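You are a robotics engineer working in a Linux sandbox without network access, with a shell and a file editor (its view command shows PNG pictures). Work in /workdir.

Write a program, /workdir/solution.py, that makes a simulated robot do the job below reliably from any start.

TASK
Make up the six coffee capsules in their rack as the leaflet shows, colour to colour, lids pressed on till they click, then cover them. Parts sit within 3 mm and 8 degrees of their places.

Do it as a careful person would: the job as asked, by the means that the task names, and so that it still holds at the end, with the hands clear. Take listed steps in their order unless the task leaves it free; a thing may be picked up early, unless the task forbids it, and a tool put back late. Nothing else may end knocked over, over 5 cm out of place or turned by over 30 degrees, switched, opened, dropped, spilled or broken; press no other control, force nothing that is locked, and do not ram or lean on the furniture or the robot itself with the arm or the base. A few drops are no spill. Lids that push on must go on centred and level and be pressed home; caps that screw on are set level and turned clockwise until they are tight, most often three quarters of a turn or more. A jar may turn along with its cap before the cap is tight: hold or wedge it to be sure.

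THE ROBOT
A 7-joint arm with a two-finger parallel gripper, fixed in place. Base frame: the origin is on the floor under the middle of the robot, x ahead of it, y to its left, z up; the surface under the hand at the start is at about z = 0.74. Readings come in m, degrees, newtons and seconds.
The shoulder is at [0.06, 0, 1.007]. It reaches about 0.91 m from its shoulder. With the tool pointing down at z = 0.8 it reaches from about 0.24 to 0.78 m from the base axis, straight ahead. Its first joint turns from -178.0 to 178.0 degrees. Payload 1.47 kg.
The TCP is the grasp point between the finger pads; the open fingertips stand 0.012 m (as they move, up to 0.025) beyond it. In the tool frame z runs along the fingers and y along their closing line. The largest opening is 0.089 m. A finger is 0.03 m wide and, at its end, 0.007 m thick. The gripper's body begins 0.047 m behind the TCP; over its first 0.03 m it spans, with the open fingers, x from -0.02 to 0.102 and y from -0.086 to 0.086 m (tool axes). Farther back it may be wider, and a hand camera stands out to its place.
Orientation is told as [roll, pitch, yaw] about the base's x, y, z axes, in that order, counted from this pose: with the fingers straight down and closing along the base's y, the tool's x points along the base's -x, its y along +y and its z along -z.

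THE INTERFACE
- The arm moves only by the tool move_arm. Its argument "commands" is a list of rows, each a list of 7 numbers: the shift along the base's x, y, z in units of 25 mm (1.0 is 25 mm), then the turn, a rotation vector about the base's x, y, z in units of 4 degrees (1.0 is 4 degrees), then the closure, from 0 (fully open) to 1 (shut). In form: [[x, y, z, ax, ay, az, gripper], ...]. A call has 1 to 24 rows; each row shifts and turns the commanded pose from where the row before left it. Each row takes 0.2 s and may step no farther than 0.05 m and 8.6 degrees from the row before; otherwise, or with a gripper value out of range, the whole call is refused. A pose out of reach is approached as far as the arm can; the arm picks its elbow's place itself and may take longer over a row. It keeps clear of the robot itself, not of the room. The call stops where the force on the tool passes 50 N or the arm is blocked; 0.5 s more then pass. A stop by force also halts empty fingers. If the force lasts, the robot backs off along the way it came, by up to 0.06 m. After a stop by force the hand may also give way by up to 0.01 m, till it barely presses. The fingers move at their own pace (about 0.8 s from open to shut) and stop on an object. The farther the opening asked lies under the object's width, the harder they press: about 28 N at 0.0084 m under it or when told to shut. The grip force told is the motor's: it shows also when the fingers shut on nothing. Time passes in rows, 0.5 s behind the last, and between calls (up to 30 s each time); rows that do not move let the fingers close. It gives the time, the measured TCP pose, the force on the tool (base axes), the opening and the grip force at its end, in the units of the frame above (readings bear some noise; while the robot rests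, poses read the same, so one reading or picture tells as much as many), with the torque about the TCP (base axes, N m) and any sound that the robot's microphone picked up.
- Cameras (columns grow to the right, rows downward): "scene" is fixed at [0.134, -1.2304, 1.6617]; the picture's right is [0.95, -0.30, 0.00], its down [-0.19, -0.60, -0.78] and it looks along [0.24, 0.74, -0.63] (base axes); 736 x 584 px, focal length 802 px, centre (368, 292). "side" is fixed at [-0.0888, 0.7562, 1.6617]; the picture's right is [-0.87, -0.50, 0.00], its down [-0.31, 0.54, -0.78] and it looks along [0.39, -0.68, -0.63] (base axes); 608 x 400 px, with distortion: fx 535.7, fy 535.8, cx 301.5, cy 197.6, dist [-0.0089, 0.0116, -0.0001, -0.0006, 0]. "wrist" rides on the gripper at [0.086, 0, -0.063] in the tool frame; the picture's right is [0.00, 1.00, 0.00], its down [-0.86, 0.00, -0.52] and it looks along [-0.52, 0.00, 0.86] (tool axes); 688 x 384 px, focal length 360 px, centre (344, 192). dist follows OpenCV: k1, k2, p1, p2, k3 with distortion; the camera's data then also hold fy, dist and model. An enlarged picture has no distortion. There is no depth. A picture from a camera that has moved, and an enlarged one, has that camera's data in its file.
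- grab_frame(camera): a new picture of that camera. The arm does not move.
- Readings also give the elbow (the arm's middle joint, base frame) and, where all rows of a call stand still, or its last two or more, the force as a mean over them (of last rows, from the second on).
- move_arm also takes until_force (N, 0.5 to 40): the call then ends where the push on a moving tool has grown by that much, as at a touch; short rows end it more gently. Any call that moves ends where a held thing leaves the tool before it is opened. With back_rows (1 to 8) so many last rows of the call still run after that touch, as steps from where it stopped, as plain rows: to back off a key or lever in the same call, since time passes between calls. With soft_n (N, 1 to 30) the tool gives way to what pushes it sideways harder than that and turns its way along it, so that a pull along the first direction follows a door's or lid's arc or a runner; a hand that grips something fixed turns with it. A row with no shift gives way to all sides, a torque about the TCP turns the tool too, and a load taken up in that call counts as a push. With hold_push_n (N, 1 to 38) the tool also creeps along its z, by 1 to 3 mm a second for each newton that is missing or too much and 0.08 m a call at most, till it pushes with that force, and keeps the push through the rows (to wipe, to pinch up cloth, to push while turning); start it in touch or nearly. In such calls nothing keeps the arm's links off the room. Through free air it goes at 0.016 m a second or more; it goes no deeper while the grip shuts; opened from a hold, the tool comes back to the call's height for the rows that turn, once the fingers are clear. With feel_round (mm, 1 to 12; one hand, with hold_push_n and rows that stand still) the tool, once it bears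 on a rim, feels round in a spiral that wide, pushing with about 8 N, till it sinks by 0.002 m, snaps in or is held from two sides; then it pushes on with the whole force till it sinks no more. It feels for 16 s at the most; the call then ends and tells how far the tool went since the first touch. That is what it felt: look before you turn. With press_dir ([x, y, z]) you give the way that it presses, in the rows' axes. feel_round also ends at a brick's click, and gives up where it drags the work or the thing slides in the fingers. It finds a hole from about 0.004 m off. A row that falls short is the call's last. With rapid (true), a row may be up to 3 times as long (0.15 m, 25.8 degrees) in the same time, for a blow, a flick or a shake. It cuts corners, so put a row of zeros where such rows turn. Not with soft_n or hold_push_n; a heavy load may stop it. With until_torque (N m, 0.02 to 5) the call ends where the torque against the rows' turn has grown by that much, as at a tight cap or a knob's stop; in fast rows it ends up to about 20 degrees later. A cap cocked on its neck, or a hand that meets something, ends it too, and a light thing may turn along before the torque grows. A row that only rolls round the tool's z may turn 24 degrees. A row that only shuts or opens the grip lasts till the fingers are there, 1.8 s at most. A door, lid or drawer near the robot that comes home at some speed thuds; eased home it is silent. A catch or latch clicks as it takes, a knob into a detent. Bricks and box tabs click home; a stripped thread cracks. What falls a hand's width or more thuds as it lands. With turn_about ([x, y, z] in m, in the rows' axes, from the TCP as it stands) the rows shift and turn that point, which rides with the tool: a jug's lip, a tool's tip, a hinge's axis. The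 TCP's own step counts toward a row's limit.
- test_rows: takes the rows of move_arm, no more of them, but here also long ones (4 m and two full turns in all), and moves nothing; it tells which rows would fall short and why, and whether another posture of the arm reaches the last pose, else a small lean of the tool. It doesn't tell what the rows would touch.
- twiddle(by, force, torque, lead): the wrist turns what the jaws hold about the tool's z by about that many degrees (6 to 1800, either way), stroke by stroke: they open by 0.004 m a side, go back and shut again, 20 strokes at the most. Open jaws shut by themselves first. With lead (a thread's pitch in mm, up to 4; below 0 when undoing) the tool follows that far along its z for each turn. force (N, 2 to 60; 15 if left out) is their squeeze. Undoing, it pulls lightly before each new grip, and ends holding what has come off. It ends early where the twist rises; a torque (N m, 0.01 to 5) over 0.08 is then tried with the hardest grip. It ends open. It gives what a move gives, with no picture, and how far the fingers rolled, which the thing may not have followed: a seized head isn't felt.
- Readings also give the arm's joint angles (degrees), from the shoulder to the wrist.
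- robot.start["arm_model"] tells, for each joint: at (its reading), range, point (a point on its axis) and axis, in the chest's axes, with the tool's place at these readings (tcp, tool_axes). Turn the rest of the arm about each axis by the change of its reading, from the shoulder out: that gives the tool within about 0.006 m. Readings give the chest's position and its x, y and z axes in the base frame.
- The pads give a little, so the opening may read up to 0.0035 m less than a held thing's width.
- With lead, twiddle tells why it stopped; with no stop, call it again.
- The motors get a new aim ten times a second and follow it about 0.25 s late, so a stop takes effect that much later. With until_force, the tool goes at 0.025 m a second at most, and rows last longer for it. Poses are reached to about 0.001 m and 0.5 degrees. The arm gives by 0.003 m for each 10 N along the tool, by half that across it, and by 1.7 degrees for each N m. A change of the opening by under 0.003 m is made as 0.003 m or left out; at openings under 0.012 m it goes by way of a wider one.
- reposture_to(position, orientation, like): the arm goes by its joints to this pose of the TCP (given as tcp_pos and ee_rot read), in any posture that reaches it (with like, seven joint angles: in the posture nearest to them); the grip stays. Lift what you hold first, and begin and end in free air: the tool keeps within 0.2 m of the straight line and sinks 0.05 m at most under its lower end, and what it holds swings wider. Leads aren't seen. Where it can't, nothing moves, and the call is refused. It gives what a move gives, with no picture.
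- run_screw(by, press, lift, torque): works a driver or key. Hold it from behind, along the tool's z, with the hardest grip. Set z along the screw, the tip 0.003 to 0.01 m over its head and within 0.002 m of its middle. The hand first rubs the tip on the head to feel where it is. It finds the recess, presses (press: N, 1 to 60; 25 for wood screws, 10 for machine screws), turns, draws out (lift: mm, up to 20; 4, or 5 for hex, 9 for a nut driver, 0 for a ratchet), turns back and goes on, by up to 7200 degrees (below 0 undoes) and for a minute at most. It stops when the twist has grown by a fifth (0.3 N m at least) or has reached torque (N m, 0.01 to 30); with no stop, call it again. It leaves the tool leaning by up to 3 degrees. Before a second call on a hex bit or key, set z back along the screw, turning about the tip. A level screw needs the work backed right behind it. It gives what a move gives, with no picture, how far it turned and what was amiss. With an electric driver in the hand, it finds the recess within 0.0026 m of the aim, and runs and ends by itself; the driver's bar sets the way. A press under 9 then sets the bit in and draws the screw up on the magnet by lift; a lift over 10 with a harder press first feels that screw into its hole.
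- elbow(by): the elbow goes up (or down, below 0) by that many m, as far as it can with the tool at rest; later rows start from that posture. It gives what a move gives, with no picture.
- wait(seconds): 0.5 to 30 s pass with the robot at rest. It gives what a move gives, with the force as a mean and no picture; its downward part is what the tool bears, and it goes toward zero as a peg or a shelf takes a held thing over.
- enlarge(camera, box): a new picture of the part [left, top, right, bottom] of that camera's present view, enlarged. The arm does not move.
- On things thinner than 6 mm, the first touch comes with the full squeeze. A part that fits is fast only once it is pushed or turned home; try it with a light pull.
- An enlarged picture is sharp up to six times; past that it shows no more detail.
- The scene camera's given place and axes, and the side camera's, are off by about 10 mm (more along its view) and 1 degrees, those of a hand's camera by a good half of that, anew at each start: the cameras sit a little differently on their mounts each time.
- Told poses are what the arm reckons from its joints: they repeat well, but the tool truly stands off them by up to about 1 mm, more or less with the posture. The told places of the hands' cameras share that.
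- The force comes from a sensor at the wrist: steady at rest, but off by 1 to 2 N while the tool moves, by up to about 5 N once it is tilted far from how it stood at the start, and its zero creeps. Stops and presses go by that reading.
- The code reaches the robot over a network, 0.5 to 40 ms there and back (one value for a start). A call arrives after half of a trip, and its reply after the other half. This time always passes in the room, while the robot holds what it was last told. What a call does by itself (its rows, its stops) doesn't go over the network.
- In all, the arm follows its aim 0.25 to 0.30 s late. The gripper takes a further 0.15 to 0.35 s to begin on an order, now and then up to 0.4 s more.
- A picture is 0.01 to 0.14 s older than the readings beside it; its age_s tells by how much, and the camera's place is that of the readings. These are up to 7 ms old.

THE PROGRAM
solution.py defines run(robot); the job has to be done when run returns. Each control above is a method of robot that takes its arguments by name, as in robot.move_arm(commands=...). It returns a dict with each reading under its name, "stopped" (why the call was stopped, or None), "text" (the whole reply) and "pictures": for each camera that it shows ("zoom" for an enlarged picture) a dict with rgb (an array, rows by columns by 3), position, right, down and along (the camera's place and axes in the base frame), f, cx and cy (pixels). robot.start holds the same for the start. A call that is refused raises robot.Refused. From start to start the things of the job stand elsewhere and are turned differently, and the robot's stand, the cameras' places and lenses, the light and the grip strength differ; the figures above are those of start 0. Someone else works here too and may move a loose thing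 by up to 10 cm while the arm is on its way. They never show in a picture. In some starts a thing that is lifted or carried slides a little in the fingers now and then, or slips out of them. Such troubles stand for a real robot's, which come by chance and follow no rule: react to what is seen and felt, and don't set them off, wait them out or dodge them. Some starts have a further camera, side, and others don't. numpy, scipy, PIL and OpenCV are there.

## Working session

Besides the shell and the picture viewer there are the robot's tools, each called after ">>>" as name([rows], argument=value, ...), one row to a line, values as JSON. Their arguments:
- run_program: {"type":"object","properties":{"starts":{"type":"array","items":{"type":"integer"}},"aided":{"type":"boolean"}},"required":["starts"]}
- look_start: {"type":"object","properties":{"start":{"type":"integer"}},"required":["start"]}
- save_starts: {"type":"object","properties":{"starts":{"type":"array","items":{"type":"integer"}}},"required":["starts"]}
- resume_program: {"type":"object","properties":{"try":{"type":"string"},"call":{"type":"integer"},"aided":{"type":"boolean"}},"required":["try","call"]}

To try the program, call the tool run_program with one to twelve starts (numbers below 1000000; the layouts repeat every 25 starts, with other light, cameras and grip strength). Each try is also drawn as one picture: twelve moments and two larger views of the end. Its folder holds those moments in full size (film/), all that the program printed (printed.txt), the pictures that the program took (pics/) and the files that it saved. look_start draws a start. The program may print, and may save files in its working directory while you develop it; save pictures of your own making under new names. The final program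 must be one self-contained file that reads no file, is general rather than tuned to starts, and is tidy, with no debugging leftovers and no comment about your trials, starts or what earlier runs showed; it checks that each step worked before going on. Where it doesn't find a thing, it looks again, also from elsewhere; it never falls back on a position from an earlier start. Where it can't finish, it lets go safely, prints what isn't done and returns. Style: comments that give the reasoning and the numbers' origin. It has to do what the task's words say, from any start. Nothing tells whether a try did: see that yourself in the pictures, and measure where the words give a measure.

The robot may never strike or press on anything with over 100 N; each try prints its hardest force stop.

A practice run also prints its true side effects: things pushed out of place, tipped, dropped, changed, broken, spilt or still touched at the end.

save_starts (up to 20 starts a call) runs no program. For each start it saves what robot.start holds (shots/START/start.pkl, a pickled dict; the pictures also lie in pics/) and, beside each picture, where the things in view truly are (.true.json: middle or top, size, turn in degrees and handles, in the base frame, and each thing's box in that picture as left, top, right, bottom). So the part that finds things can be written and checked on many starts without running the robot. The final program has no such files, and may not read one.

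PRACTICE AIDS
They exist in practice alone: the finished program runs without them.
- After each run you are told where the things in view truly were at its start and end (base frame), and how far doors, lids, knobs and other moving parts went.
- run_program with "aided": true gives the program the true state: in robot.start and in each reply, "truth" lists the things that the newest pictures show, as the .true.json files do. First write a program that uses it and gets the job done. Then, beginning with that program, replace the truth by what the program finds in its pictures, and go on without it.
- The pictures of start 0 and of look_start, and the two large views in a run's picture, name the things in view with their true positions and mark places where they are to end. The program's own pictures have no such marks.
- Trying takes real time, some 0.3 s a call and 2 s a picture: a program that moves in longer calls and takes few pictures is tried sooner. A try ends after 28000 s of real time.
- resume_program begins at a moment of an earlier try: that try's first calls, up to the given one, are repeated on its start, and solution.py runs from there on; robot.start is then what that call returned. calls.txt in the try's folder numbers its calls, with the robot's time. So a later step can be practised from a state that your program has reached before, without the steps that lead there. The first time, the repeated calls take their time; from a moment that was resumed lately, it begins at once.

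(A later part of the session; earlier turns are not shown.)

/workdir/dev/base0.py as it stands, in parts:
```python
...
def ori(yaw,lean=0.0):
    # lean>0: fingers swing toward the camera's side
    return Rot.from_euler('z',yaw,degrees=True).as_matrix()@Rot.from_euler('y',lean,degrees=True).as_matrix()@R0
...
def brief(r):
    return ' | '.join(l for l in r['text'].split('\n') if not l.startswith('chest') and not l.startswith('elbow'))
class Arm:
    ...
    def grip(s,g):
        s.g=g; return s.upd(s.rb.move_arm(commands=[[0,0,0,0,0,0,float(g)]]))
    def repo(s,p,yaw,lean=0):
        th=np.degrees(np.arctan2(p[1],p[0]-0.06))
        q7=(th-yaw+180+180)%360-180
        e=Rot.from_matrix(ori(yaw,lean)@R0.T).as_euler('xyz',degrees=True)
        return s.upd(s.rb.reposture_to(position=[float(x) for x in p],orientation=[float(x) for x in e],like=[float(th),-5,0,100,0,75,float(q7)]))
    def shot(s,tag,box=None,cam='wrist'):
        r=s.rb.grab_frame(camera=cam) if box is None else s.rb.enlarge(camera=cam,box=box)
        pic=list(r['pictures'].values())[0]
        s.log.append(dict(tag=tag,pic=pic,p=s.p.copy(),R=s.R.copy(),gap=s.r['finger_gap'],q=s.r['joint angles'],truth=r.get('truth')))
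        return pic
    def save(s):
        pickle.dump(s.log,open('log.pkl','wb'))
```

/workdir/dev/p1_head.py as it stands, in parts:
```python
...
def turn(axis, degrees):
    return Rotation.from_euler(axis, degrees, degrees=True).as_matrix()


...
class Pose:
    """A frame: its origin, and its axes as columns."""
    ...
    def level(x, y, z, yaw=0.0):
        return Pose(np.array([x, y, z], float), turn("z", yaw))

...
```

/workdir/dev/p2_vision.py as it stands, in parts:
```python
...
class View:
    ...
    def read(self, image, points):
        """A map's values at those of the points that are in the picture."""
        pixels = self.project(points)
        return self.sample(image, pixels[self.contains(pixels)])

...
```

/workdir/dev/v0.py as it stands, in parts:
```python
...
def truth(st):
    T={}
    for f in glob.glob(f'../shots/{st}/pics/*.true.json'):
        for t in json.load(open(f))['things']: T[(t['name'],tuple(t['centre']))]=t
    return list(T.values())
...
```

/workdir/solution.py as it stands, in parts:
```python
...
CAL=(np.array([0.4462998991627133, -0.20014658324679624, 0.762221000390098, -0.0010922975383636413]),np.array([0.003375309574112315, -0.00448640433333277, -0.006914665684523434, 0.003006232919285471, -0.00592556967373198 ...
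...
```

```bash
cd /workdir/runs/007_start0; cut -c1-330 dev.txt | sed -e 's/joint angles[^|]*|//' -e 's/ft_torque[^|]*|//' ; ls pics | head -40
```

```text
[('gold cup', array([ 0.2877, -0.0906,  0.753 ]), 0.9)]
down | t: 8.1 | tcp_pos: [0.287, -0.0912, 0.7805] | ee_rot: [-0.2, 0.0, 90.1] | wrist_force: [0.2, 0.0, 0.3] |  finger_gap: 0.0488 | finger_force: 0.1 |  joints allow a turn about the tool's z of: [130.0, -290.0]
grip | t: 9.6 | tcp_pos: [0.287, -0.0911, 0.7805] | ee_rot: [-0.2, 0.0, 90.1] | wrist_force: [0.3, -0.2, 0.3] | mean force: [0.17, -0.09, 0.3] |  finger_gap: 0.0328 | finger_force: 18.0 |  joints allow a turn about the tool's z of: [130.0, -
lift | t: 10.8 | tcp_pos: [0.2878, -0.0908, 0.8608] | ee_rot: [-0.2, 0.0, 90.1] | wrist_force: [0.0, 0.1, -0.4] |  finger_gap: 0.0328 | finger_force: 18.4 |  joints allow a turn about the tool's z of: [20.0, -290.0]
insert | t: 15.3 | tcp_pos: [0.416, -0.2007, 0.7905] | ee_rot: [-0.3, 0.0, 90.1] | wrist_force: [0.2, 0.1, 0.4] |  finger_gap: 0.0328 | finger_force: 18.4 |  joints allow a turn about the tool's z of: [120.0, -240.0] | stopped in row 6: the
foot 0.7507
open | t: 16.4 | tcp_pos: [0.416, -0.2007, 0.7905] | ee_rot: [-0.3, 0.0, 90.1] | wrist_force: [0.1, 0.2, -0.1] | mean force: [0.1, 0.17, -0.01] |  finger_gap: 0.0421 | finger_force: 0.1 |  joints allow a turn about the tool's z of: [120.0, 
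[('gold pad', array([0.3569, 0.1088, 0.7495]), 0.91)]
down | t: 22.6 | tcp_pos: [0.3574, 0.1079, 0.7764] | ee_rot: [-0.2, -0.1, 90.1] | wrist_force: [0.1, -0.1, 0.1] |  finger_gap: 0.0421 | finger_force: 0.1 |  joints allow a turn about the tool's z of: [70.0, -280.0]
grip | t: 24.9 | tcp_pos: [0.3573, 0.1079, 0.7764] | ee_rot: [-0.2, -0.1, 90.1] | wrist_force: [0.0, 0.0, 0.0] | mean force: [-0.03, -0.06, 0.03] |  finger_gap: 0.025 | finger_force: 17.7 |  joints allow a turn about the tool's z of: [70.
lift | t: 26.1 | tcp_pos: [0.3563, 0.1082, 0.8598] | ee_rot: [-0.2, -0.1, 90.1] | wrist_force: [0.1, 0.1, 0.1] |  finger_gap: 0.025 | finger_force: 18.0 |  joints allow a turn about the tool's z of: [90.0, -330.0]
insert | t: 31.9 | tcp_pos: [0.4163, -0.1994, 0.8016] | ee_rot: [-0.2, 0.0, 90.1] | wrist_force: [0.2, 0.1, 0.9] |  finger_gap: 0.025 | finger_force: 18.0 |  joints allow a turn about the tool's z of: [110.0, -240.0] | stopped in row 6: the 
foot 0.7651
up | t: 33.4 | tcp_pos: [0.416, -0.2003, 0.8036] | ee_rot: [-0.2, 0.0, 90.1] | wrist_force: [0.0, 0.2, -0.1] |  finger_gap: 0.025 | finger_force: 17.9 |  joints allow a turn about the tool's z of: [110.0, -240.0]
open | t: 34.5 | tcp_pos: [0.4159, -0.2012, 0.8034] | ee_rot: [-0.2, 0.0, 90.1] | wrist_force: [0.0, 0.0, -0.1] | mean force: [0.02, 0.11, -0.13] |  finger_gap: 0.0335 | finger_force: 0.1 |  joints allow a turn about the tool's z of: [110.0, 
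[('gold lid', array([ 0.309 , -0.4873,  0.745 ]), 1.0)]
down | t: 39.8 | tcp_pos: [0.3091, -0.4888, 0.7659] | ee_rot: [-0.3, 0.0, 90.1] | wrist_force: [0.0, 0.2, 0.1] |  finger_gap: 0.0558 | finger_force: 0.0 |  joints allow a turn about the tool's z of: [180.0, -240.0]
grip | t: 41.3 | tcp_pos: [0.3094, -0.488, 0.7658] | ee_rot: [-0.3, 0.0, 90.1] | wrist_force: [0.1, 0.0, 0.1] | mean force: [0.12, 0.12, 0.12] |  finger_gap: 0.0398 | finger_force: 17.9 |  joints allow a turn about the tool's z of: [180.0
lift | t: 42.5 | tcp_pos: [0.309, -0.4882, 0.86] | ee_rot: [-0.2, 0.0, 90.1] | wrist_force: [0.3, 0.2, 0.3] |  finger_gap: 0.0398 | finger_force: 18.3 |  joints allow a turn about the tool's z of: [180.0, -210.0]
touch | t: 47.9 | tcp_pos: [0.4164, -0.2021, 0.8008] | ee_rot: [-0.3, 0.0, 90.1] | wrist_force: [-0.1, 0.1, -0.1] |  finger_gap: 0.0398 | finger_force: 18.3 |  joints allow a turn about the tool's z of: [120.0, -240.0] | stopped in row 4: th
foot 0.7744
press | t: 49.0 | tcp_pos: [0.4163, -0.2, 0.8] | ee_rot: [-0.3, 0.0, 90.1] | wrist_force: [0.0, -0.1, -0.2] | mean force: [0.08, -0.26, -0.02] |  finger_gap: 0.0398 | finger_force: 18.4 |  joints allow a turn about the tool's z of: [120.0, -
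foot 0.7736000000000001
press | t: 51.0 | tcp_pos: [0.4165, -0.2003, 0.7993] | ee_rot: [-0.3, 0.2, 90.1] | wrist_force: [-0.6, -1.8, 2.3] | mean force: [-0.01, -0.41, 1.29] |  finger_gap: 0.0398 | finger_force: 18.5 |  joints allow a turn about the tool's z of: [1
foot 0.7729
press | t: 52.1 | tcp_pos: [0.4166, -0.1998, 0.7986] | ee_rot: [-0.3, 0.2, 90.1] | wrist_force: [-0.3, -2.2, 1.0] | mean force: [-0.3, -2.11, 1.14] |  finger_gap: 0.0398 | finger_force: 18.4 |  joints allow a turn about the tool's z of: [12
foot 0.7722
press | t: 53.2 | tcp_pos: [0.4168, -0.1997, 0.7977] | ee_rot: [-0.3, 0.1, 90.1] | wrist_force: [-0.4, -0.5, 2.8] | mean force: [-0.41, -0.61, 2.84] |  finger_gap: 0.0398 | finger_force: 18.6 |  joints allow a turn about the tool's z of: [
foot 0.7713
press | t: 54.4 | tcp_pos: [0.4166, -0.1996, 0.7973] | ee_rot: [-0.4, 0.1, 90.1] | wrist_force: [0.2, -0.7, 3.6] | mean force: [0.1, -0.72, 3.49] |  finger_gap: 0.0398 | finger_force: 18.0 |  joints allow a turn about the tool's z of: [120.0
foot 0.7709
press | t: 55.5 | tcp_pos: [0.4169, -0.1996, 0.7972] | ee_rot: [-0.3, 0.1, 90.1] | wrist_force: [-1.0, -0.3, 4.7] | mean force: [-1.05, -0.32, 4.71] |  finger_gap: 0.0398 | finger_force: 18.3 |  joints allow a turn about the tool's z of: [
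foot 0.7708
press | t: 56.7 | tcp_pos: [0.4169, -0.1997, 0.7972] | ee_rot: [-0.4, 0.1, 90.1] | wrist_force: [-0.5, -0.4, 6.3] | mean force: [-0.67, -0.35, 6.27] |  finger_gap: 0.0398 | finger_force: 17.4 |  joints allow a turn about the tool's z of: [12
foot 0.7708
press | t: 57.8 | tcp_pos: [0.4168, -0.1999, 0.7969] | ee_rot: [-0.4, 0.1, 90.1] | wrist_force: [-1.4, 0.0, 8.5] | mean force: [-1.43, 0.01, 8.48] |  finger_gap: 0.0398 | finger_force: 18.8 |  joints allow a turn about the tool's z of: [120
foot 0.7705000000000001
press | t: 59.0 | tcp_pos: [0.4169, -0.2002, 0.7968] | ee_rot: [-0.4, 0.1, 90.1] | wrist_force: [-2.2, 0.3, 10.7] | mean force: [-2.25, 0.41, 10.69] |  finger_gap: 0.0398 | finger_force: 18.3 |  joints allow a turn about the tool's z of: [
foot 0.7704
press | t: 60.1 | tcp_pos: [0.417, -0.2001, 0.7967] | ee_rot: [-0.4, 0.2, 90.0] | wrist_force: [-3.8, -0.3, 13.0] | mean force: [-3.74, -0.23, 12.99] |  finger_gap: 0.0398 | finger_force: 18.2 |  joints allow a turn about the tool's z of: 
foot 0.7703
press | t: 61.2 | tcp_pos: [0.417, -0.2001, 0.7964] | ee_rot: [-0.4, 0.2, 90.0] | wrist_force: [-4.5, -0.1, 14.8] | mean force: [-4.47, 0.06, 14.72] |  finger_gap: 0.0398 | finger_force: 18.4 |  joints allow a turn about the tool's z of: [
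foot 0.77
press | t: 62.9 | tcp_pos: [0.4172, -0.1999, 0.7948] | ee_rot: [0.0, 0.2, 90.0] | wrist_force: [-3.7, -0.3, 13.1] | mean force: [-3.78, -0.09, 13.56] |  finger_gap: 0.0398 | finger_force: 16.9 |  joints allow a turn about the tool's z of: 
foot 0.7684
press | t: 64.1 | tcp_pos: [0.4172, -0.2, 0.7938] | ee_rot: [0.0, 0.1, 90.0] | wrist_force: [-3.5, -0.3, 13.2] | mean force: [-3.7, -0.23, 13.24] |  finger_gap: 0.0398 | finger_force: 16.4 |  joints allow a turn about the tool's z of: [120
foot 0.7674
press | t: 65.2 | tcp_pos: [0.417, -0.1999, 0.7922] | ee_rot: [0.0, 0.1, 90.0] | wrist_force: [-3.1, -0.6, 12.3] | mean force: [-3.38, -0.49, 12.43] |  finger_gap: 0.0398 | finger_force: 16.2 |  joints allow a turn about the tool's z of: [
foot 0.7658
up | t: 66.0 | tcp_pos: [0.4164, -0.1995, 0.7925] | ee_rot: [0.1, 0.0, 90.1] | wrist_force: [0.5, -0.2, 1.7] |  finger_gap: 0.0398 | finger_force: 15.6 |  joints allow a turn about the tool's z of: [120.0, -240.0]
open | t: 67.1 | tcp_pos: [0.4163, -0.1995, 0.7924] | ee_rot: [0.1, 0.0, 90.1] | wrist_force: [0.1, 0.1, 0.1] | mean force: [0.22, 0.03, 0.43] |  finger_gap: 0.0488 | finger_force: 0.0 |  joints allow a turn about the tool's z of: [120.0, -2
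touchlid | t: 72.5 | tcp_pos: [0.4165, -0.1997, 0.8061] | ee_rot: [-0.2, 0.0, 90.1] | wrist_force: [-0.1, 0.2, 0.8] |  finger_gap: 0.0 | finger_force: 21.9 |  joints allow a turn about the tool's z of: [110.0, -230.0] | stopped in row 6: th
tip 0.7811
press | t: 73.7 | tcp_pos: [0.4161, -0.1997, 0.806] | ee_rot: [-0.3, 0.1, 90.1] | wrist_force: [0.7, 0.0, 2.6] | mean force: [0.41, 0.15, 2.43] |  finger_gap: 0.0 | finger_force: 21.9 |  joints allow a turn about the tool's z of: [110.0, -24
tip 0.781
press | t: 74.8 | tcp_pos: [0.4164, -0.1998, 0.8059] | ee_rot: [-0.2, 0.1, 90.1] | wrist_force: [-0.1, 0.3, 4.6] | mean force: [-0.16, 0.46, 4.61] |  finger_gap: 0.0 | finger_force: 21.9 |  joints allow a turn about the tool's z of: [110.0
tip 0.7808999999999999
press | t: 76.0 | tcp_pos: [0.4167, -0.2001, 0.8058] | ee_rot: [-0.3, 0.1, 90.1] | wrist_force: [0.2, 0.5, 6.4] | mean force: [-0.53, 0.72, 6.67] |  finger_gap: 0.0 | finger_force: 21.8 |  joints allow a turn about the tool's z of: [110.0,
tip 0.7807999999999999
press | t: 77.1 | tcp_pos: [0.4169, -0.2003, 0.8059] | ee_rot: [-0.4, 0.1, 90.1] | wrist_force: [-0.3, 0.6, 8.2] | mean force: [-0.28, 0.71, 8.25] |  finger_gap: 0.0 | finger_force: 21.9 |  joints allow a turn about the tool's z of: [110.0,
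tip 0.7808999999999999
press | t: 78.2 | tcp_pos: [0.417, -0.2005, 0.8058] | ee_rot: [-0.3, 0.1, 90.1] | wrist_force: [-1.4, 1.2, 10.7] | mean force: [-1.4, 1.31, 10.63] |  finger_gap: 0.0 | finger_force: 21.7 |  joints allow a turn about the tool's z of: [110.0, -2
tip 0.7807999999999999
press | t: 79.4 | tcp_pos: [0.4171, -0.2004, 0.8057] | ee_rot: [-0.3, 0.2, 90.1] | wrist_force: [-2.8, 0.6, 12.9] | mean force: [-2.82, 0.68, 12.93] |  finger_gap: 0.0 | finger_force: 21.7 |  joints allow a turn about the tool's z of: [120.0, 
tip 0.7807
press | t: 80.5 | tcp_pos: [0.4171, -0.2005, 0.8057] | ee_rot: [-0.3, 0.2, 90.0] | wrist_force: [-3.8, 0.9, 15.3] | mean force: [-3.79, 0.95, 15.04] |  finger_gap: 0.0 | finger_force: 22.3 |  joints allow a turn about the tool's z of: [120.0,
tip 0.7807
press | t: 81.7 | tcp_pos: [0.4171, -0.2005, 0.8056] | ee_rot: [-0.3, 0.1, 90.1] | wrist_force: [-4.9, 1.5, 17.5] | mean force: [-4.69, 1.4, 17.15] |  finger_gap: 0.0 | finger_force: 21.5 |  joints allow a turn about the tool's z of: [120.0,
tip 0.7806
press | t: 82.8 | tcp_pos: [0.4171, -0.2006, 0.8056] | ee_rot: [-0.3, 0.1, 90.1] | wrist_force: [-4.7, 1.5, 17.5] | mean force: [-4.82, 1.45, 17.5] |  finger_gap: 0.0 | finger_force: 21.8 |  joints allow a turn about the tool's z of: [120.0,
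tip 0.7806
press | t: 84.0 | tcp_pos: [0.4172, -0.2006, 0.8055] | ee_rot: [-0.3, 0.2, 90.1] | wrist_force: [-5.7, 1.9, 19.8] | mean force: [-5.72, 1.94, 19.74] |  finger_gap: 0.0 | finger_force: 22.5 |  joints allow a turn about the tool's z of: [120.0
tip 0.7805
press | t: 85.1 | tcp_pos: [0.417, -0.2007, 0.8042] | ee_rot: [-0.3, 0.1, 90.0] | wrist_force: [-6.3, 2.1, 20.4] | mean force: [-6.23, 2.27, 20.46] |  finger_gap: 0.0 | finger_force: 21.7 |  joints allow a turn about the tool's z of: [120.0,
tip 0.7792
press | t: 86.2 | tcp_pos: [0.417, -0.2009, 0.8042] | ee_rot: [-0.3, 0.1, 90.0] | wrist_force: [-6.6, 2.3, 22.1] | mean force: [-6.63, 2.32, 22.18] |  finger_gap: 0.0 | finger_force: 22.2 |  joints allow a turn about the tool's z of: [120.0,
tip 0.7792
press | t: 87.4 | tcp_pos: [0.417, -0.2012, 0.8042] | ee_rot: [-0.3, 0.1, 90.0] | wrist_force: [-7.5, 2.7, 24.4] | mean force: [-7.5, 2.74, 24.4] |  finger_gap: 0.0 | finger_force: 22.2 |  joints allow a turn about the tool's z of: [120.0, -
tip 0.7792
press | t: 88.5 | tcp_pos: [0.4173, -0.2013, 0.8041] | ee_rot: [-0.3, 0.1, 90.0] | wrist_force: [-8.4, 3.5, 26.8] | mean force: [-8.43, 3.54, 26.72] |  finger_gap: 0.0 | finger_force: 21.7 |  joints allow a turn about the tool's z of: [120.0,
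tip 0.7791
press | t: 89.7 | tcp_pos: [0.4173, -0.2013, 0.8041] | ee_rot: [-0.3, 0.1, 90.0] | wrist_force: [-9.4, 4.2, 29.0] | mean force: [-9.38, 4.13, 29.05] |  finger_gap: 0.0 | finger_force: 22.2 |  joints allow a turn about the tool's z of: [120.0,
tip 0.7791
press | t: 90.8 | tcp_pos: [0.4172, -0.2013, 0.8041] | ee_rot: [-0.4, 0.1, 90.0] | wrist_force: [-8.7, 4.0, 30.5] | mean force: [-8.71, 4.04, 30.5] |  finger_gap: 0.0 | finger_force: 21.6 |  joints allow a turn about the tool's z of: [120.0, -2
tip 0.7791
000_scene.json
000_scene.png
000_side.json
000_side.png
000_wrist.json
000_wrist.png
004_wrist.json
004_wrist.png
008_wrist.json
008_wrist.png
010_wrist.json
010_wrist.png
011_zoom.json
011_zoom.png
015_wrist.json
015_wrist.png
016_zoom.json
016_zoom.png
020_wrist.json
020_wrist.png
023_wrist.json
023_wrist.png
027_wrist.json
027_wrist.png
030_wrist.json
030_wrist.png
031_zoom.json
031_zoom.png
034_wrist.json
034_wrist.png
035_zoom.json
035_zoom.png
041_wrist.json
041_wrist.png
042_zoom.json
042_zoom.png
045_wrist.json
045_wrist.png
049_wrist.json
049_wrist.png
```

```bash
cd /workdir/runs/007_start0; grep -n -i -E "sound|click|heard|thud" dev.txt | sed -e 's/joint angles[^|]*|//' | awk -F'|' '{print $1,$2,$3,$(NF-1),$NF}'; grep -E "stopped in" dev.txt | head -1 | awk -F'|' '{print $NF}'; python3 - <<'EOF'
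import pickle
from PIL import Image
import numpy as np
L=pickle.load(open('log.pkl','rb'))
D={l['tag']:l for l in L}
print([ (l['tag'],l['pic']['rgb'].shape) for l in L])
def m(tags,out,n=2):
    ims=[Image.fromarray(D[t]['pic']['rgb']).resize((688,int(688*D[t]['pic']['rgb'].shape[0]/D[t]['pic']['rgb'].shape[1]))) for t in tags]
    H=max(i.size[1] for i in ims)
    M=Image.new('RGB',(688*n,H*((len(ims)+n-1)//n)))
    for k,i in enumerate(ims): M.paste(i,(688*(k%n),H*(k//n)))
    M.save(out)
m(['hovercup','aftercup','hoverpad','afterpad','hoverlid','afterlid'],'/tmp/a.png')
m(['heldzcup','heldzpad','heldzlid','afterpadz','afterlidz','afterpressz'],'/tmp/b.png',3)
EOF
```

```text
74:press   t: 85.1   tcp_pos: [0.417, -0.2007, 0.8042]    joints allow a turn about the tool's z of: [120.0, -240.0]   heard: snap
 stopped in row 6: the force on the tool changed by as much as was asked; the commanded pose now lies on the row's line, as far along as the tool got
[('lookcup', (384, 688, 3)), ('gripcup', (384, 688, 3)), ('heldcup', (384, 688, 3)), ('heldzcup', (384, 688, 3)), ('hovercup', (384, 688, 3)), ('hovercupz', (384, 688, 3)), ('aftercup', (384, 688, 3)), ('lookpad', (384, 688, 3)), ('grippad', (384, 688, 3)), ('heldpad', (384, 688, 3)), ('heldzpad', (384, 688, 3)), ('hoverpad', (384, 688, 3)), ('hoverpadz', (384, 688, 3)), ('afterpad', (384, 688, 3)), ('afterpadz', (384, 688, 3)), ('looklid', (384, 688, 3)), ('griplid', (384, 688, 3)), ('heldlid', (384, 688, 3)), ('heldzlid', (384, 688, 3)), ('hoverlid', (384, 688, 3)), ('hoverlidz', (384, 688, 3)), ('pressedlid', (384, 688, 3)), ('afterlid', (384, 688, 3)), ('afterlidz', (384, 688, 3)), ('afterpress', (384, 688, 3)), ('afterpressz', (384, 688, 3)), ('scene', (584, 736, 3))]
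```

View /tmp/a.png

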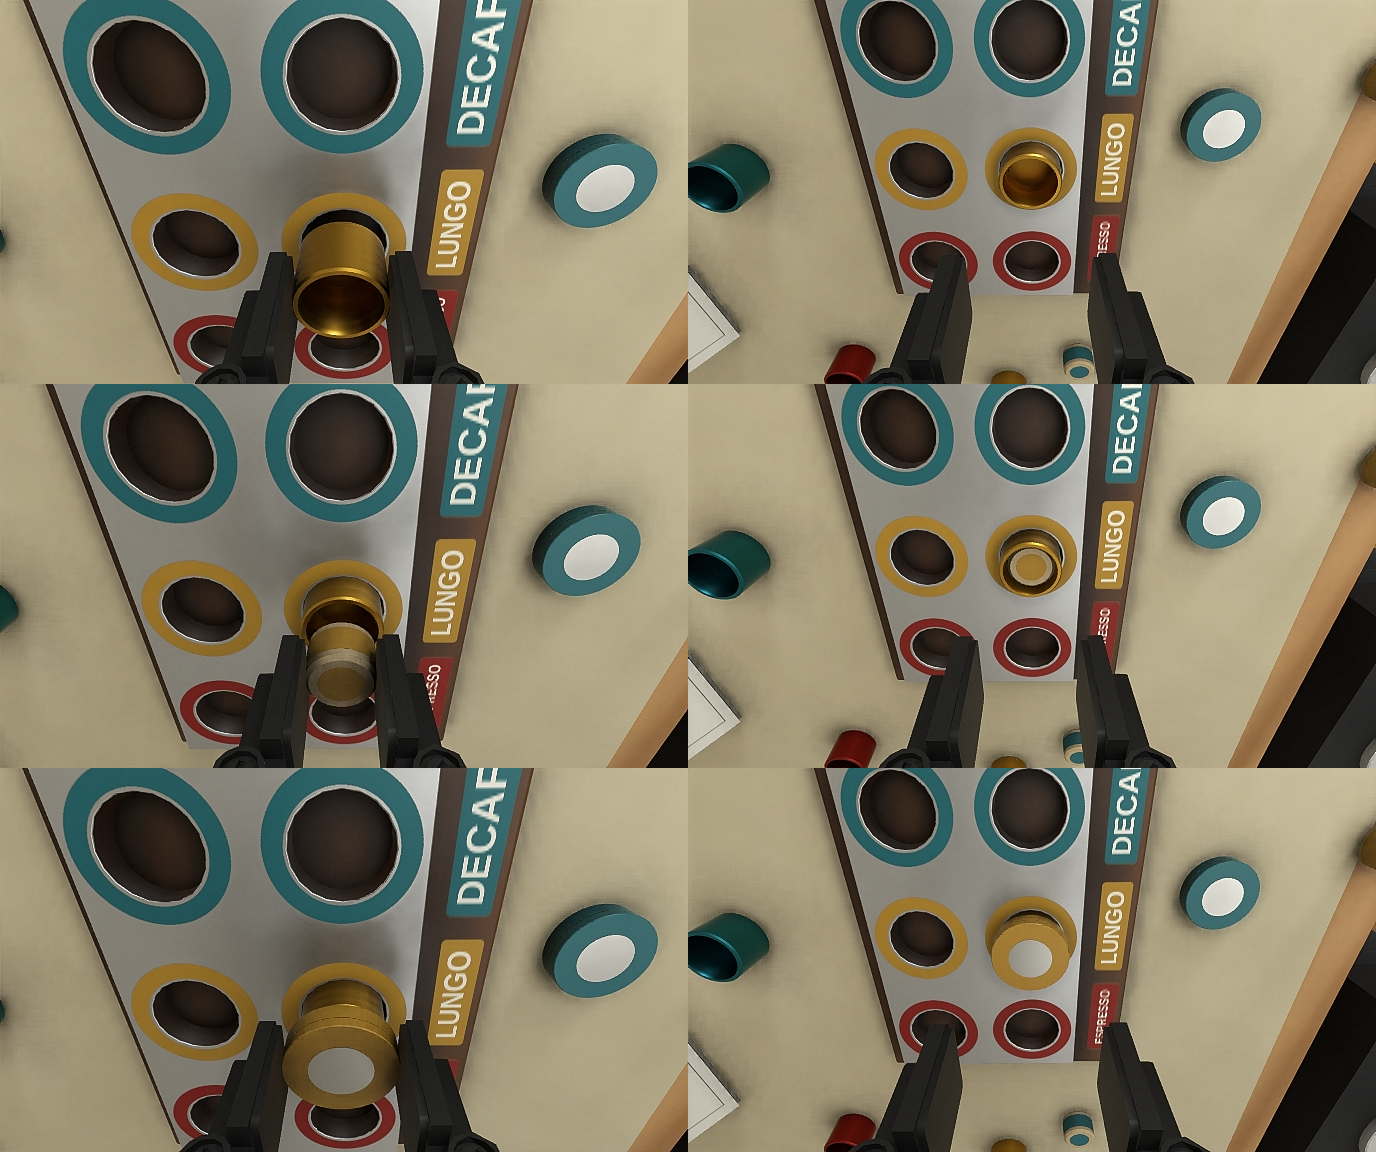

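View /tmp/b.png

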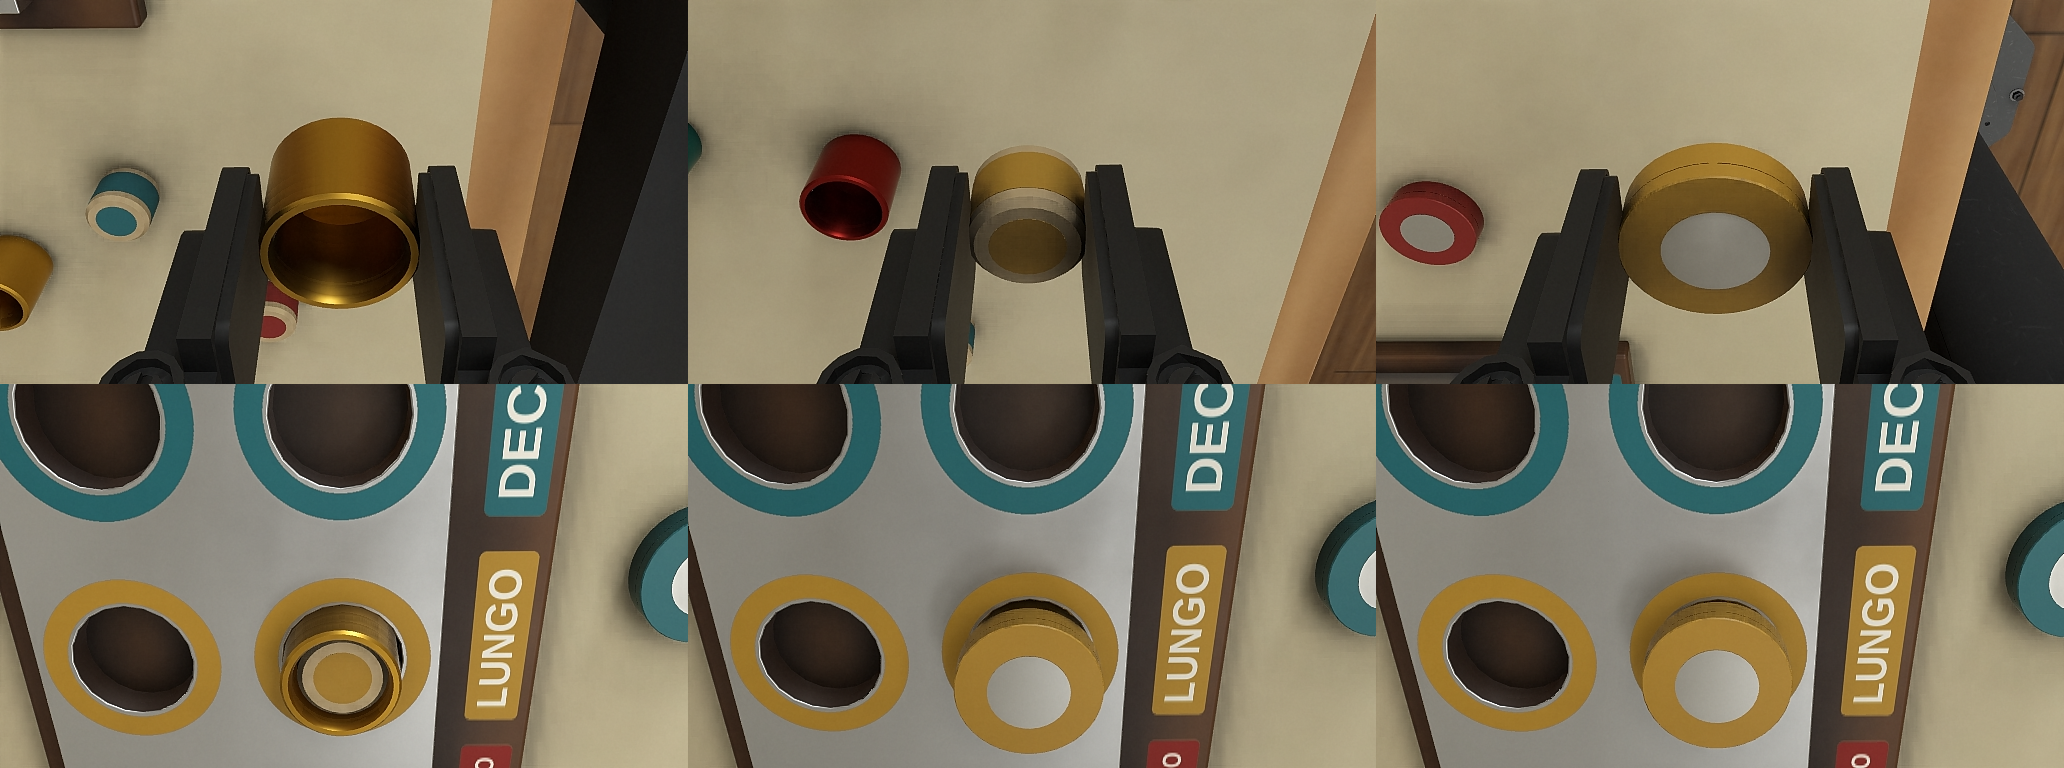

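```bash
cd /workdir/dev
cat ex2.py; cat v0.py | head -60; python3 - <<'EOF'
import pickle, numpy as np
from v0 import truth
C=pickle.load(open('cal.pkl','rb'))
for st in range(12):
    x,c=C[st]; s=pickle.load(open(f'../shots/{st}/start.pkl','rb')); p=s['tcp_pos']; T=truth(st)
    az=lambda p: np.degrees(np.arctan2(p[1],p[0]-.06)); r=lambda p: np.hypot(p[0]-.06,p[1])
    A=[az(t['centre']) for t in T]; Rr=sorted([(round(r(t['centre']),2),t['name'].split()[-1]) for t in T])
    print(st,'start az %.0f r %.2f z %.2f'%(az(p),r(p),p[2]),'rack az %.0f r %.2f yaw %.0f'%(az(x),r(x),np.degrees(x[3])),'things az %.0f..%.0f'%(min(A),max(A)),Rr[0],Rr[-3:],s['ee_rot'])
print(s.keys())
EOF
```

```text
def run(robot):
    a=Arm(robot); out=open('out.txt','w')
    c=np.array([0.455,-0.217])
    a.repo([c[0],c[1],0.95],180)
    for yaw,z,off,lean in [(180,0.88,0.0,0),(180,0.84,0.0,0),(135,0.86,0.0,0),(90,0.86,0.0,0),(45,0.86,0,0),(90,0.9,0,-20),(180,0.9,0,-25),(225,0.86,0,0),(270,0.86,0,0),(270,0.86,0,20),(180,0.95,0,0)]:
        r=a.go([c[0],c[1],z],ori(yaw,lean)); print(brief(r),file=out)
        a.shot('rack'); a.shot('rackz',box=[172,60,516,252])
    # fingertip reach
    a.go([0.43,-0.49,0.85],ori(130))
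    a.go([0.43,-0.49,0.79],ori(130))
    for g in [0,0.2,0.35,0.45,0.55,0.63,0.72,0.8,0.9,1.0]:
        r=a.grip(g); print('grip',g,brief(r),file=out)
        a.shot('fingers')
        r=a.go([0.43,-0.49,0.74],ori(130),step=0.003,until_force=3); print('touch',r['stopped'],brief(r),file=out)
        r=a.go([0.43,-0.49,0.775],ori(130))
    a.save()
import pickle, numpy as np, cv2, json, glob
from scipy.optimize import least_squares
from scipy.spatial.transform import Rotation as Rot
from scipy.ndimage import map_coordinates, gaussian_filter1d, maximum_filter
from m1 import cam, proj, model, ang
def find_rack(p,c=np.zeros(7),res=0.003):
    gx=np.arange(-0.4,0.95,res); gy=np.arange(-0.95,0.95,res)
    X=np.stack([*np.meshgrid(gx,gy,indexing='ij'),np.full((len(gx),len(gy)),0.762)],-1)
    o,A=cam(p,c); front=((X-o)@A[:,2])>0.05
    uv=proj(p,c,X).astype(np.float32); uv[~front]=-10
    im=cv2.remap(p['rgb'],uv[...,0]-.5,uv[...,1]-.5,cv2.INTER_LINEAR).astype(np.float32)
    im=im+10
    chroma=(im.max(-1)-im.min(-1))
    k=np.hypot(*np.meshgrid(*[np.arange(-10,11)*res]*2))
    def mean(m,lo,hi):
        w=((k>=lo)&(k<hi)).astype(np.float32); return cv2.filter2D(m,-1,w/w.sum())
    ring=mean(im,0.019,0.0245); hole=mean(im,0,0.015); 
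    v=im.max(-1)
    s=np.minimum(mean(chroma,0.019,0.0245)-mean(chroma,0,0.015), mean(v,0.019,0.0245)-mean(v,0,0.015))/mean(v,0.019,0.0245)
    s=np.clip(s,0,0.25)
    pk=np.argwhere((s==maximum_filter(s,9))&(s>0.1))
    best=(0,)
    sm=cv2.GaussianBlur(s,(0,0),1.0)
    for yaw in np.radians(np.arange(0,180,3)):
        H=np.array([[i*0.03,j*0.066] for i in (-1,1) for j in (-1,0,1)])@np.array([[np.cos(yaw),np.sin(yaw)],[-np.sin(yaw),np.cos(yaw)]])
        sh=np.round(H/res).astype(int)
        st=np.array([np.roll(sm,(-a,-b),(0,1)) for a,b in sh])
        t=st.min(0)+st.mean(0)
        i=np.unravel_index(t.argmax(),t.shape)
        if t[i]>best[0]: best=(t[i],gx[i[0]],gy[i[1]],yaw,st.min(0)[i])
    return best
def calib(pics,x):
    c=np.zeros(7); x=np.array(x)
    G=[0.06,0.066,0.0251]
    for it,reach in enumerate([0.007,0.005,0.004,0.003,0.003]):
        obs=[]
        for p in pics:
            img=p['rgb'].astype(float)
            P=model(np.r_[x,G],ang); N=(model(np.r_[x,G[:2],G[2]+.001],ang)-P)/0.001
            t=np.linspace(-reach,reach,41)
            uv=proj(p,c,P[:,None]+N[:,None]*t[None,:,None])
            ok=((uv>1)&(uv<[686,382])).all((1,2))
            pr=np.stack([map_coordinates(img[...,k],[uv[...,1]-.5,uv[...,0]-.5],order=1) for k in range(3)],-1)
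            f=pr.max(-1)-pr.min(-1)
            g=-gaussian_filter1d(f,1.5,axis=1,order=1)
            k=g[:,1:-1].argmax(1)+1; i=np.arange(len(k))
            ok&=(f[:,:20].max(1)-f[:,20:].min(1)>20)&(pr[:,-1].min(-1)>50)
            dk=0.5*(g[i,k-1]-g[i,k+1])/(g[i,k-1]-2*g[i,k]+g[i,k+1]-1e-9)
            tt=t[k]+dk.clip(-1,1)*(t[1]-t[0])
            e=proj(p,c,P+N*tt[:,None])
            T=proj(p,c,P+np.cross([0,0,1],N)*1e-4)-proj(p,c,P); n=np.c_[T[:,1],-T[:,0]]; n/=np.linalg.norm(n,axis=1,keepdims=True)
            obs.append((p,ok,e,n))
        def res(v):
            P=model(np.r_[v[:4],G],ang); cc=np.r_[v[4:],0]
            return np.concatenate([((proj(p,cc,P[ok])-e[ok])*n[ok]).sum(1) for p,ok,e,n in obs]+[v[4:7]/0.005*2,v[7:10]/0.01*2,[(v[2]-0.7623)/0.0003]])
        s=least_squares(res,np.r_[x,c[:6]],loss='soft_l1',f_scale=0.5,x_scale=1e-3)
        x,c=s.x[:4],np.r_[s.x[4:],0]
    return x,c,np.median(abs(s.fun))
def truth(st):
    T={}
0 start az -53 r 0.33 z 1.02 rack az -27 r 0.44 yaw -0 things az -63..39 (np.float64(0.24), 'cup') [(np.float64(0.57), 'cup'), (np.float64(0.57), 'pad'), (np.float64(0.74), 'cover')] [-0.1, 0.0, 0.0]
1 start az 7 r 0.38 z 1.05 rack az -7 r 0.39 yaw 1 things az -53..58 (np.float64(0.22), 'pad') [(np.float64(0.55), 'cup'), (np.float64(0.56), 'lid'), (np.float64(0.59), 'cup')] [0.0, 0.0, 0.0]
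2 start az -40 r 0.34 z 1.00 rack az -20 r 0.50 yaw 1 things az -62..42 (np.float64(0.27), 'cup') [(np.float64(0.64), 'pad'), (np.float64(0.72), 'lid'), (np.float64(0.8), 'cover')] [-0.3, -0.1, 0.1]
3 start az 25 r 0.34 z 0.98 rack az -0 r 0.48 yaw -0 things az -24..45 (np.float64(0.3), 'cup') [(np.float64(0.63), 'pad'), (np.float64(0.72), 'cup'), (np.float64(0.75), 'cover')] [0.1, 0.0, -0.1]
4 start az -6 r 0.40 z 0.98 rack az 39 r 0.61 yaw 45 things az 7..83 (np.float64(0.41), 'cup') [(np.float64(0.75), 'cup'), (np.float64(0.8), 'cover'), (np.float64(0.8), 'pad')] [-0.1, 0.0, 0.1]
5 start az 86 r 0.50 z 1.05 rack az 44 r 0.50 yaw 45 things az 8..94 (np.float64(0.35), 'lid') [(np.float64(0.69), 'cover'), (np.float64(0.69), 'pad'), (np.float64(0.74), 'pad')] [0.0, 0.0, 0.0]
6 start az 79 r 0.46 z 1.05 rack az 44 r 0.55 yaw 44 things az 12..88 (np.float64(0.36), 'cup') [(np.float64(0.73), 'lid'), (np.float64(0.75), 'pad'), (np.float64(0.85), 'cup')] [0.0, 0.0, 0.1]
7 start az 46 r 0.37 z 1.01 rack az 38 r 0.51 yaw 45 things az 3..87 (np.float64(0.32), 'lid') [(np.float64(0.66), 'cup'), (np.float64(0.76), 'cover'), (np.float64(0.76), 'cup')] [0.0, -0.1, 0.1]
8 start az 34 r 0.42 z 1.04 rack az 39 r 0.56 yaw 45 things az 2..78 (np.float64(0.38), 'cup') [(np.float64(0.7), 'pad'), (np.float64(0.7), 'pad'), (np.float64(0.79), 'cup')] [0.0, 0.0, 0.0]
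9 start az 55 r 0.43 z 1.05 rack az 7 r 0.44 yaw -1 things az -26..57 (np.float64(0.27), 'pad') [(np.float64(0.65), 'cover'), (np.float64(0.66), 'pad'), (np.float64(0.66), 'pad')] [0.0, 0.0, 0.0]
10 start az 10 r 0.39 z 1.03 rack az 33 r 0.51 yaw 45 things az 9..90 (np.float64(0.37), 'lid') [(np.float64(0.65), 'pad'), (np.float64(0.68), 'pad'), (np.float64(0.77), 'cover')] [0.0, 0.0, 0.0]
11 start az -20 r 0.41 z 1.04 rack az 0 r 0.48 yaw -0 things az -38..50 (np.float64(0.3), 'cup') [(np.float64(0.68), 'cup'), (np.float64(0.68), 'cup'), (np.float64(0.78), 'cup')] [0.1, 0.0, 0.1]
dict_keys(['stopped', 'text', 't', 'tcp_pos', 'ee_rot', 'wrist_force', 'ft_torque', 'finger_gap', 'finger_force', 'joint angles', 'elbow', 'chest position', 'chest axes', 'pictures', 'arm_model'])
```

```bash
cd /workdir/dev; cat > ex6.py <<'EOF'
TIP=lambda gap: np.interp(gap,[0,.025,.033,.04,.0488,.058,.071,.0889],[.025,.0255,.0253,.0244,.0232,.022,.019,.013])
clo=lambda gap: float(np.clip(1-gap/0.0889,0,1))
def run(robot):
    a=Arm(robot); f=open('dev.txt','w')
    def note(t,r): print(t,'|',brief(r),file=f,flush=True)
    x,c=CAL; rack=Pose.level(*x[:3],np.degrees(x[3])); tint=[176,164,134]
    cmd={}
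    def go(p,R=None,g=None,**kw):
        if 'p' in cmd: a.p,a.R=cmd['p'],cmd['R']
        R=a.R if R is None else R
        r=a.go(p,R,g,**kw)
        if r['stopped'] or 'stopped in row' in r['text']: cmd['p'],cmd['R']=a.p.copy(),R
        else: cmd['p'],cmd['R']=np.array(p,float),R
        return r
    k=np.array([0.536,-0.569,0.79]); lean=14
    a.repo([0.46,-0.45,0.95],130)
    for yaw,back,z in [(87,0.0,0.95),(130,0.03,0.95),(177,0.05,0.95),(130,0.03,0.88),(130,0.0,0.85)]:
        R=ori(yaw,lean); note('look',go(k+[0,0,z-0.79]-R[:,2]*0.02+np.array([-.64,.77,0])*(back+(0.04 if yaw!=130 else 0)),R,0.0)); a.shot('cover')
    R=ori(130,lean)
    go(k-R[:,2]*0.05,R,clo(0.045)); note('down',go(k-R[:,2]*0.0205,step=0.01,until_force=4)); a.shot('pre')
    note('grip',a.grip(clo(0.014))); a.shot('grip')
    note('lift',go(cmd['p']+[0,0,0.07],step=0.02,hold=2)); a.shot('held')
    off=cmd['p']-k
    # cover's long side lies along base x at the start; rack's along y
    turnby=90+3.0+rack.yaw
    R2=turn('z',turnby)@R; off2=turn('z',turnby)@off
    go([0.45,-0.35,0.87],turn('z',turnby/2)@R); a.shot('held2')
    t=np.array([*rack.origin[:2],0.79])+off2
    note('over',go(t,R2)); a.shot('over')
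    go(t-[0,0,0.025]); a.shot('over2')
    note('touch',go(t-[0,0,0.075],step=0.004,until_force=4)); a.shot('touch'); print(t[2]-a.p[2],file=f)
    a.shot('scene',[270,240,440,380],'scene')
    note('open',a.grip(clo(0.045))); go(t); a.shot('after'); go(t+[0,0,0.08]); a.shot('after2')
    go([*rack.origin[:2],0.93],ori(180),0.0); a.shot('after3'); go([*rack.origin[:2],0.93],ori(90),0.0); a.shot('after4')
    a.shot('scene2',[270,240,440,380],'scene')
    a.save()
EOF
python3 - <<'EOF'
import pickle, numpy as np, json
C=pickle.load(open('cal.pkl','rb')); x,c=C[0]
src=open('p1_head.py').read()+open('p2_vision.py').read()+open('base0.py').read()+f"\nCAL=(np.array({list(map(float,x))}),np.array({list(map(float,c))}))\n"+open('ex6.py').read()
open('../solution.py','w').write(src)
from v0 import truth
print([t for t in truth(0) if 'cover' in t['name']])
EOF
```

```text
[{'name': 'clear cover', 'centre': [0.536, -0.569, 0.769], 'size': [0.201, 0.125, 0.058], 'yaw': 87.0, 'tilt': 0, 'foot_top_z': [0.74, 0.798], 'box': [428, 381, 563, 518]}]
```

>>> run_program(starts=[0], aided=true)

```text
start 0: the program ran to its end; ended at 32 s after 37 calls; force stops 0; side effects: none; picture: runs/008_start0/film.png
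truly, at the start (base frame, m): red capsule cup middle [0.425, 0.173, 0.753], turned 86.0 degrees; red coffee pad middle [0.322, 0.054, 0.749], turned 12.0 degrees; red capsule cup middle [0.569, -0.007, 0.753], turned 32.0 degrees; red coffee pad middle [0.628, 0.064, 0.749], turned -147.0 degrees; gold capsule cup middle [0.438, 0.031, 0.753], turned -86.0 degrees; gold coffee pad middle [0.227, -0.245, 0.749], turned 164.0 degrees; gold capsule cup middle [0.287, -0.09, 0.753], turned -67.0 degrees; gold coffee pad middle [0.356, 0.109, 0.749], turned -95.0 degrees; teal capsule cup middle [0.503, 0.159, 0.753], turned -46.0 degrees; teal coffee pad middle [0.397, 0.275, 0.749], turned -163.0 degrees; teal capsule cup middle [0.593, -0.192, 0.753], turned 50.0 degrees; teal coffee pad middle [0.377, -0.012, 0.749], turned -59.0 degrees; clear cover middle [0.536, -0.569, 0.769], turned 87.0 degrees; red capsule lid middle [0.431, -0.394, 0.745], turned 23.0 degrees; red capsule lid middle [0.306, -0.398, 0.745], turned 90.0 degrees; gold capsule lid middle [0.308, -0.487, 0.745], turned -178.0 degrees
truly, at the end (base frame, m): red capsule cup middle [0.425, 0.173, 0.753], turned 86.0 degrees; red coffee pad middle [0.322, 0.054, 0.749], turned 12.0 degrees; red capsule cup middle [0.569, -0.007, 0.753], turned 32.0 degrees; red coffee pad middle [0.628, 0.064, 0.749], turned -147.0 degrees; gold capsule cup middle [0.438, 0.031, 0.753], turned -86.0 degrees; gold coffee pad middle [0.227, -0.245, 0.749], turned 164.0 degrees; gold capsule cup middle [0.287, -0.09, 0.753], turned -67.0 degrees; gold coffee pad middle [0.356, 0.109, 0.749], turned -95.0 degrees; teal capsule cup middle [0.503, 0.159, 0.753], turned -46.0 degrees; teal coffee pad middle [0.397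, 0.275, 0.749], turned -163.0 degrees; teal capsule cup middle [0.593, -0.192, 0.753], turned 50.0 degrees; teal coffee pad middle [0.377, -0.012, 0.749], turned -59.0 degrees; clear cover middle [0.446, -0.199, 0.791], turned 180.0 degrees; red capsule lid middle [0.431, -0.394, 0.745], turned 23.0 degrees; red capsule lid middle [0.306, -0.398, 0.745], turned 90.0 degrees; gold capsule lid middle [0.308, -0.487, 0.745], turned -178.0 degrees
```

```bash
cd /workdir/runs/008_start0; cut -c1-330 dev.txt | sed -e 's/joint angles[^|]*|//' -e 's/joints allow.*//' | tail -9; cat > /workdir/dev/show.py <<'EOF'
import pickle, sys
from PIL import Image
L=pickle.load(open(sys.argv[1],'rb')); n=int(sys.argv[2]); sel=sys.argv[3:]
ls=[L[int(s)] for s in sel] if sel and sel[0].lstrip('-').isdigit() else [l for l in L if not sel or l['tag'] in sel]
ims=[Image.fromarray(l['pic']['rgb']).resize((688,384)) for l in ls]
M=Image.new('RGB',(688*n,384*((len(ims)+n-1)//n)))
for k,i in enumerate(ims): M.paste(i,(688*(k%n),384*(k//n)))
M.save('/tmp/a.png')
EOF
python3 /workdir/dev/show.py log.pkl 3 0 1 3 4 7 8 9 10 11 12 14 16
```

```text
look | t: 10.4 | tcp_pos: [0.5136, -0.5409, 0.8996] | ee_rot: [0.4, 14.1, 130.3] | wrist_force: [0.2, 0.1, -0.2] | ft_torque: [-0.03, 0.04, -0.01] | finger_gap: 0.0889 | finger_force: 0.1 |  
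look | t: 11.3 | tcp_pos: [0.5329, -0.5649, 0.8702] | ee_rot: [0.4, 14.1, 130.3] | wrist_force: [0.3, 0.3, 0.1] | ft_torque: [-0.05, 0.06, -0.03] | finger_gap: 0.0889 | finger_force: 0.1 |  
down | t: 14.5 | tcp_pos: [0.5321, -0.565, 0.8106] | ee_rot: [0.1, 14.3, 130.2] | wrist_force: [0.2, 0.0, 0.1] | ft_torque: [0.0, 0.05, 0.0] | finger_gap: 0.0452 | finger_force: 0.1 |  
grip | t: 15.8 | tcp_pos: [0.5321, -0.5648, 0.8104] | ee_rot: [0.1, 14.3, 130.2] | wrist_force: [0.3, -0.1, -0.1] | mean force: [0.18, 0.14, 0.01] | ft_torque: [0.13, -0.04, -0.02] | finger_gap: 0.023 | finger_force: 24.0 |  
lift | t: 17.6 | tcp_pos: [0.5326, -0.5651, 0.8799] | ee_rot: [0.1, 14.3, 130.2] | wrist_force: [0.0, 0.1, -1.7] | mean force: [-0.01, 0.39, -1.61] | ft_torque: [-0.02, 0.03, 0.0] | finger_gap: 0.023 | finger_force: 23.5 |  
over | t: 21.3 | tcp_pos: [0.4415, -0.2029, 0.881] | ee_rot: [0.2, 14.0, -137.0] | wrist_force: [-0.2, 0.1, -1.3] | ft_torque: [-0.03, 0.0, -0.01] | finger_gap: 0.023 | finger_force: 23.8 |  
touch | t: 24.2 | tcp_pos: [0.443, -0.2034, 0.8322] | ee_rot: [0.3, 14.1, -137.0] | wrist_force: [-0.2, 0.5, 0.0] | ft_torque: [-0.1, -0.04, 0.0] | finger_gap: 0.023 | finger_force: 24.0 |  
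0.047691062388657945
open | t: 25.4 | tcp_pos: [0.442, -0.203, 0.8323] | ee_rot: [0.3, 14.1, -137.0] | wrist_force: [-0.1, 0.0, -0.1] | mean force: [0.07, 0.13, -0.03] | ft_torque: [0.0, 0.0, -0.01] | finger_gap: 0.0449 | finger_force: 0.1 |  
```

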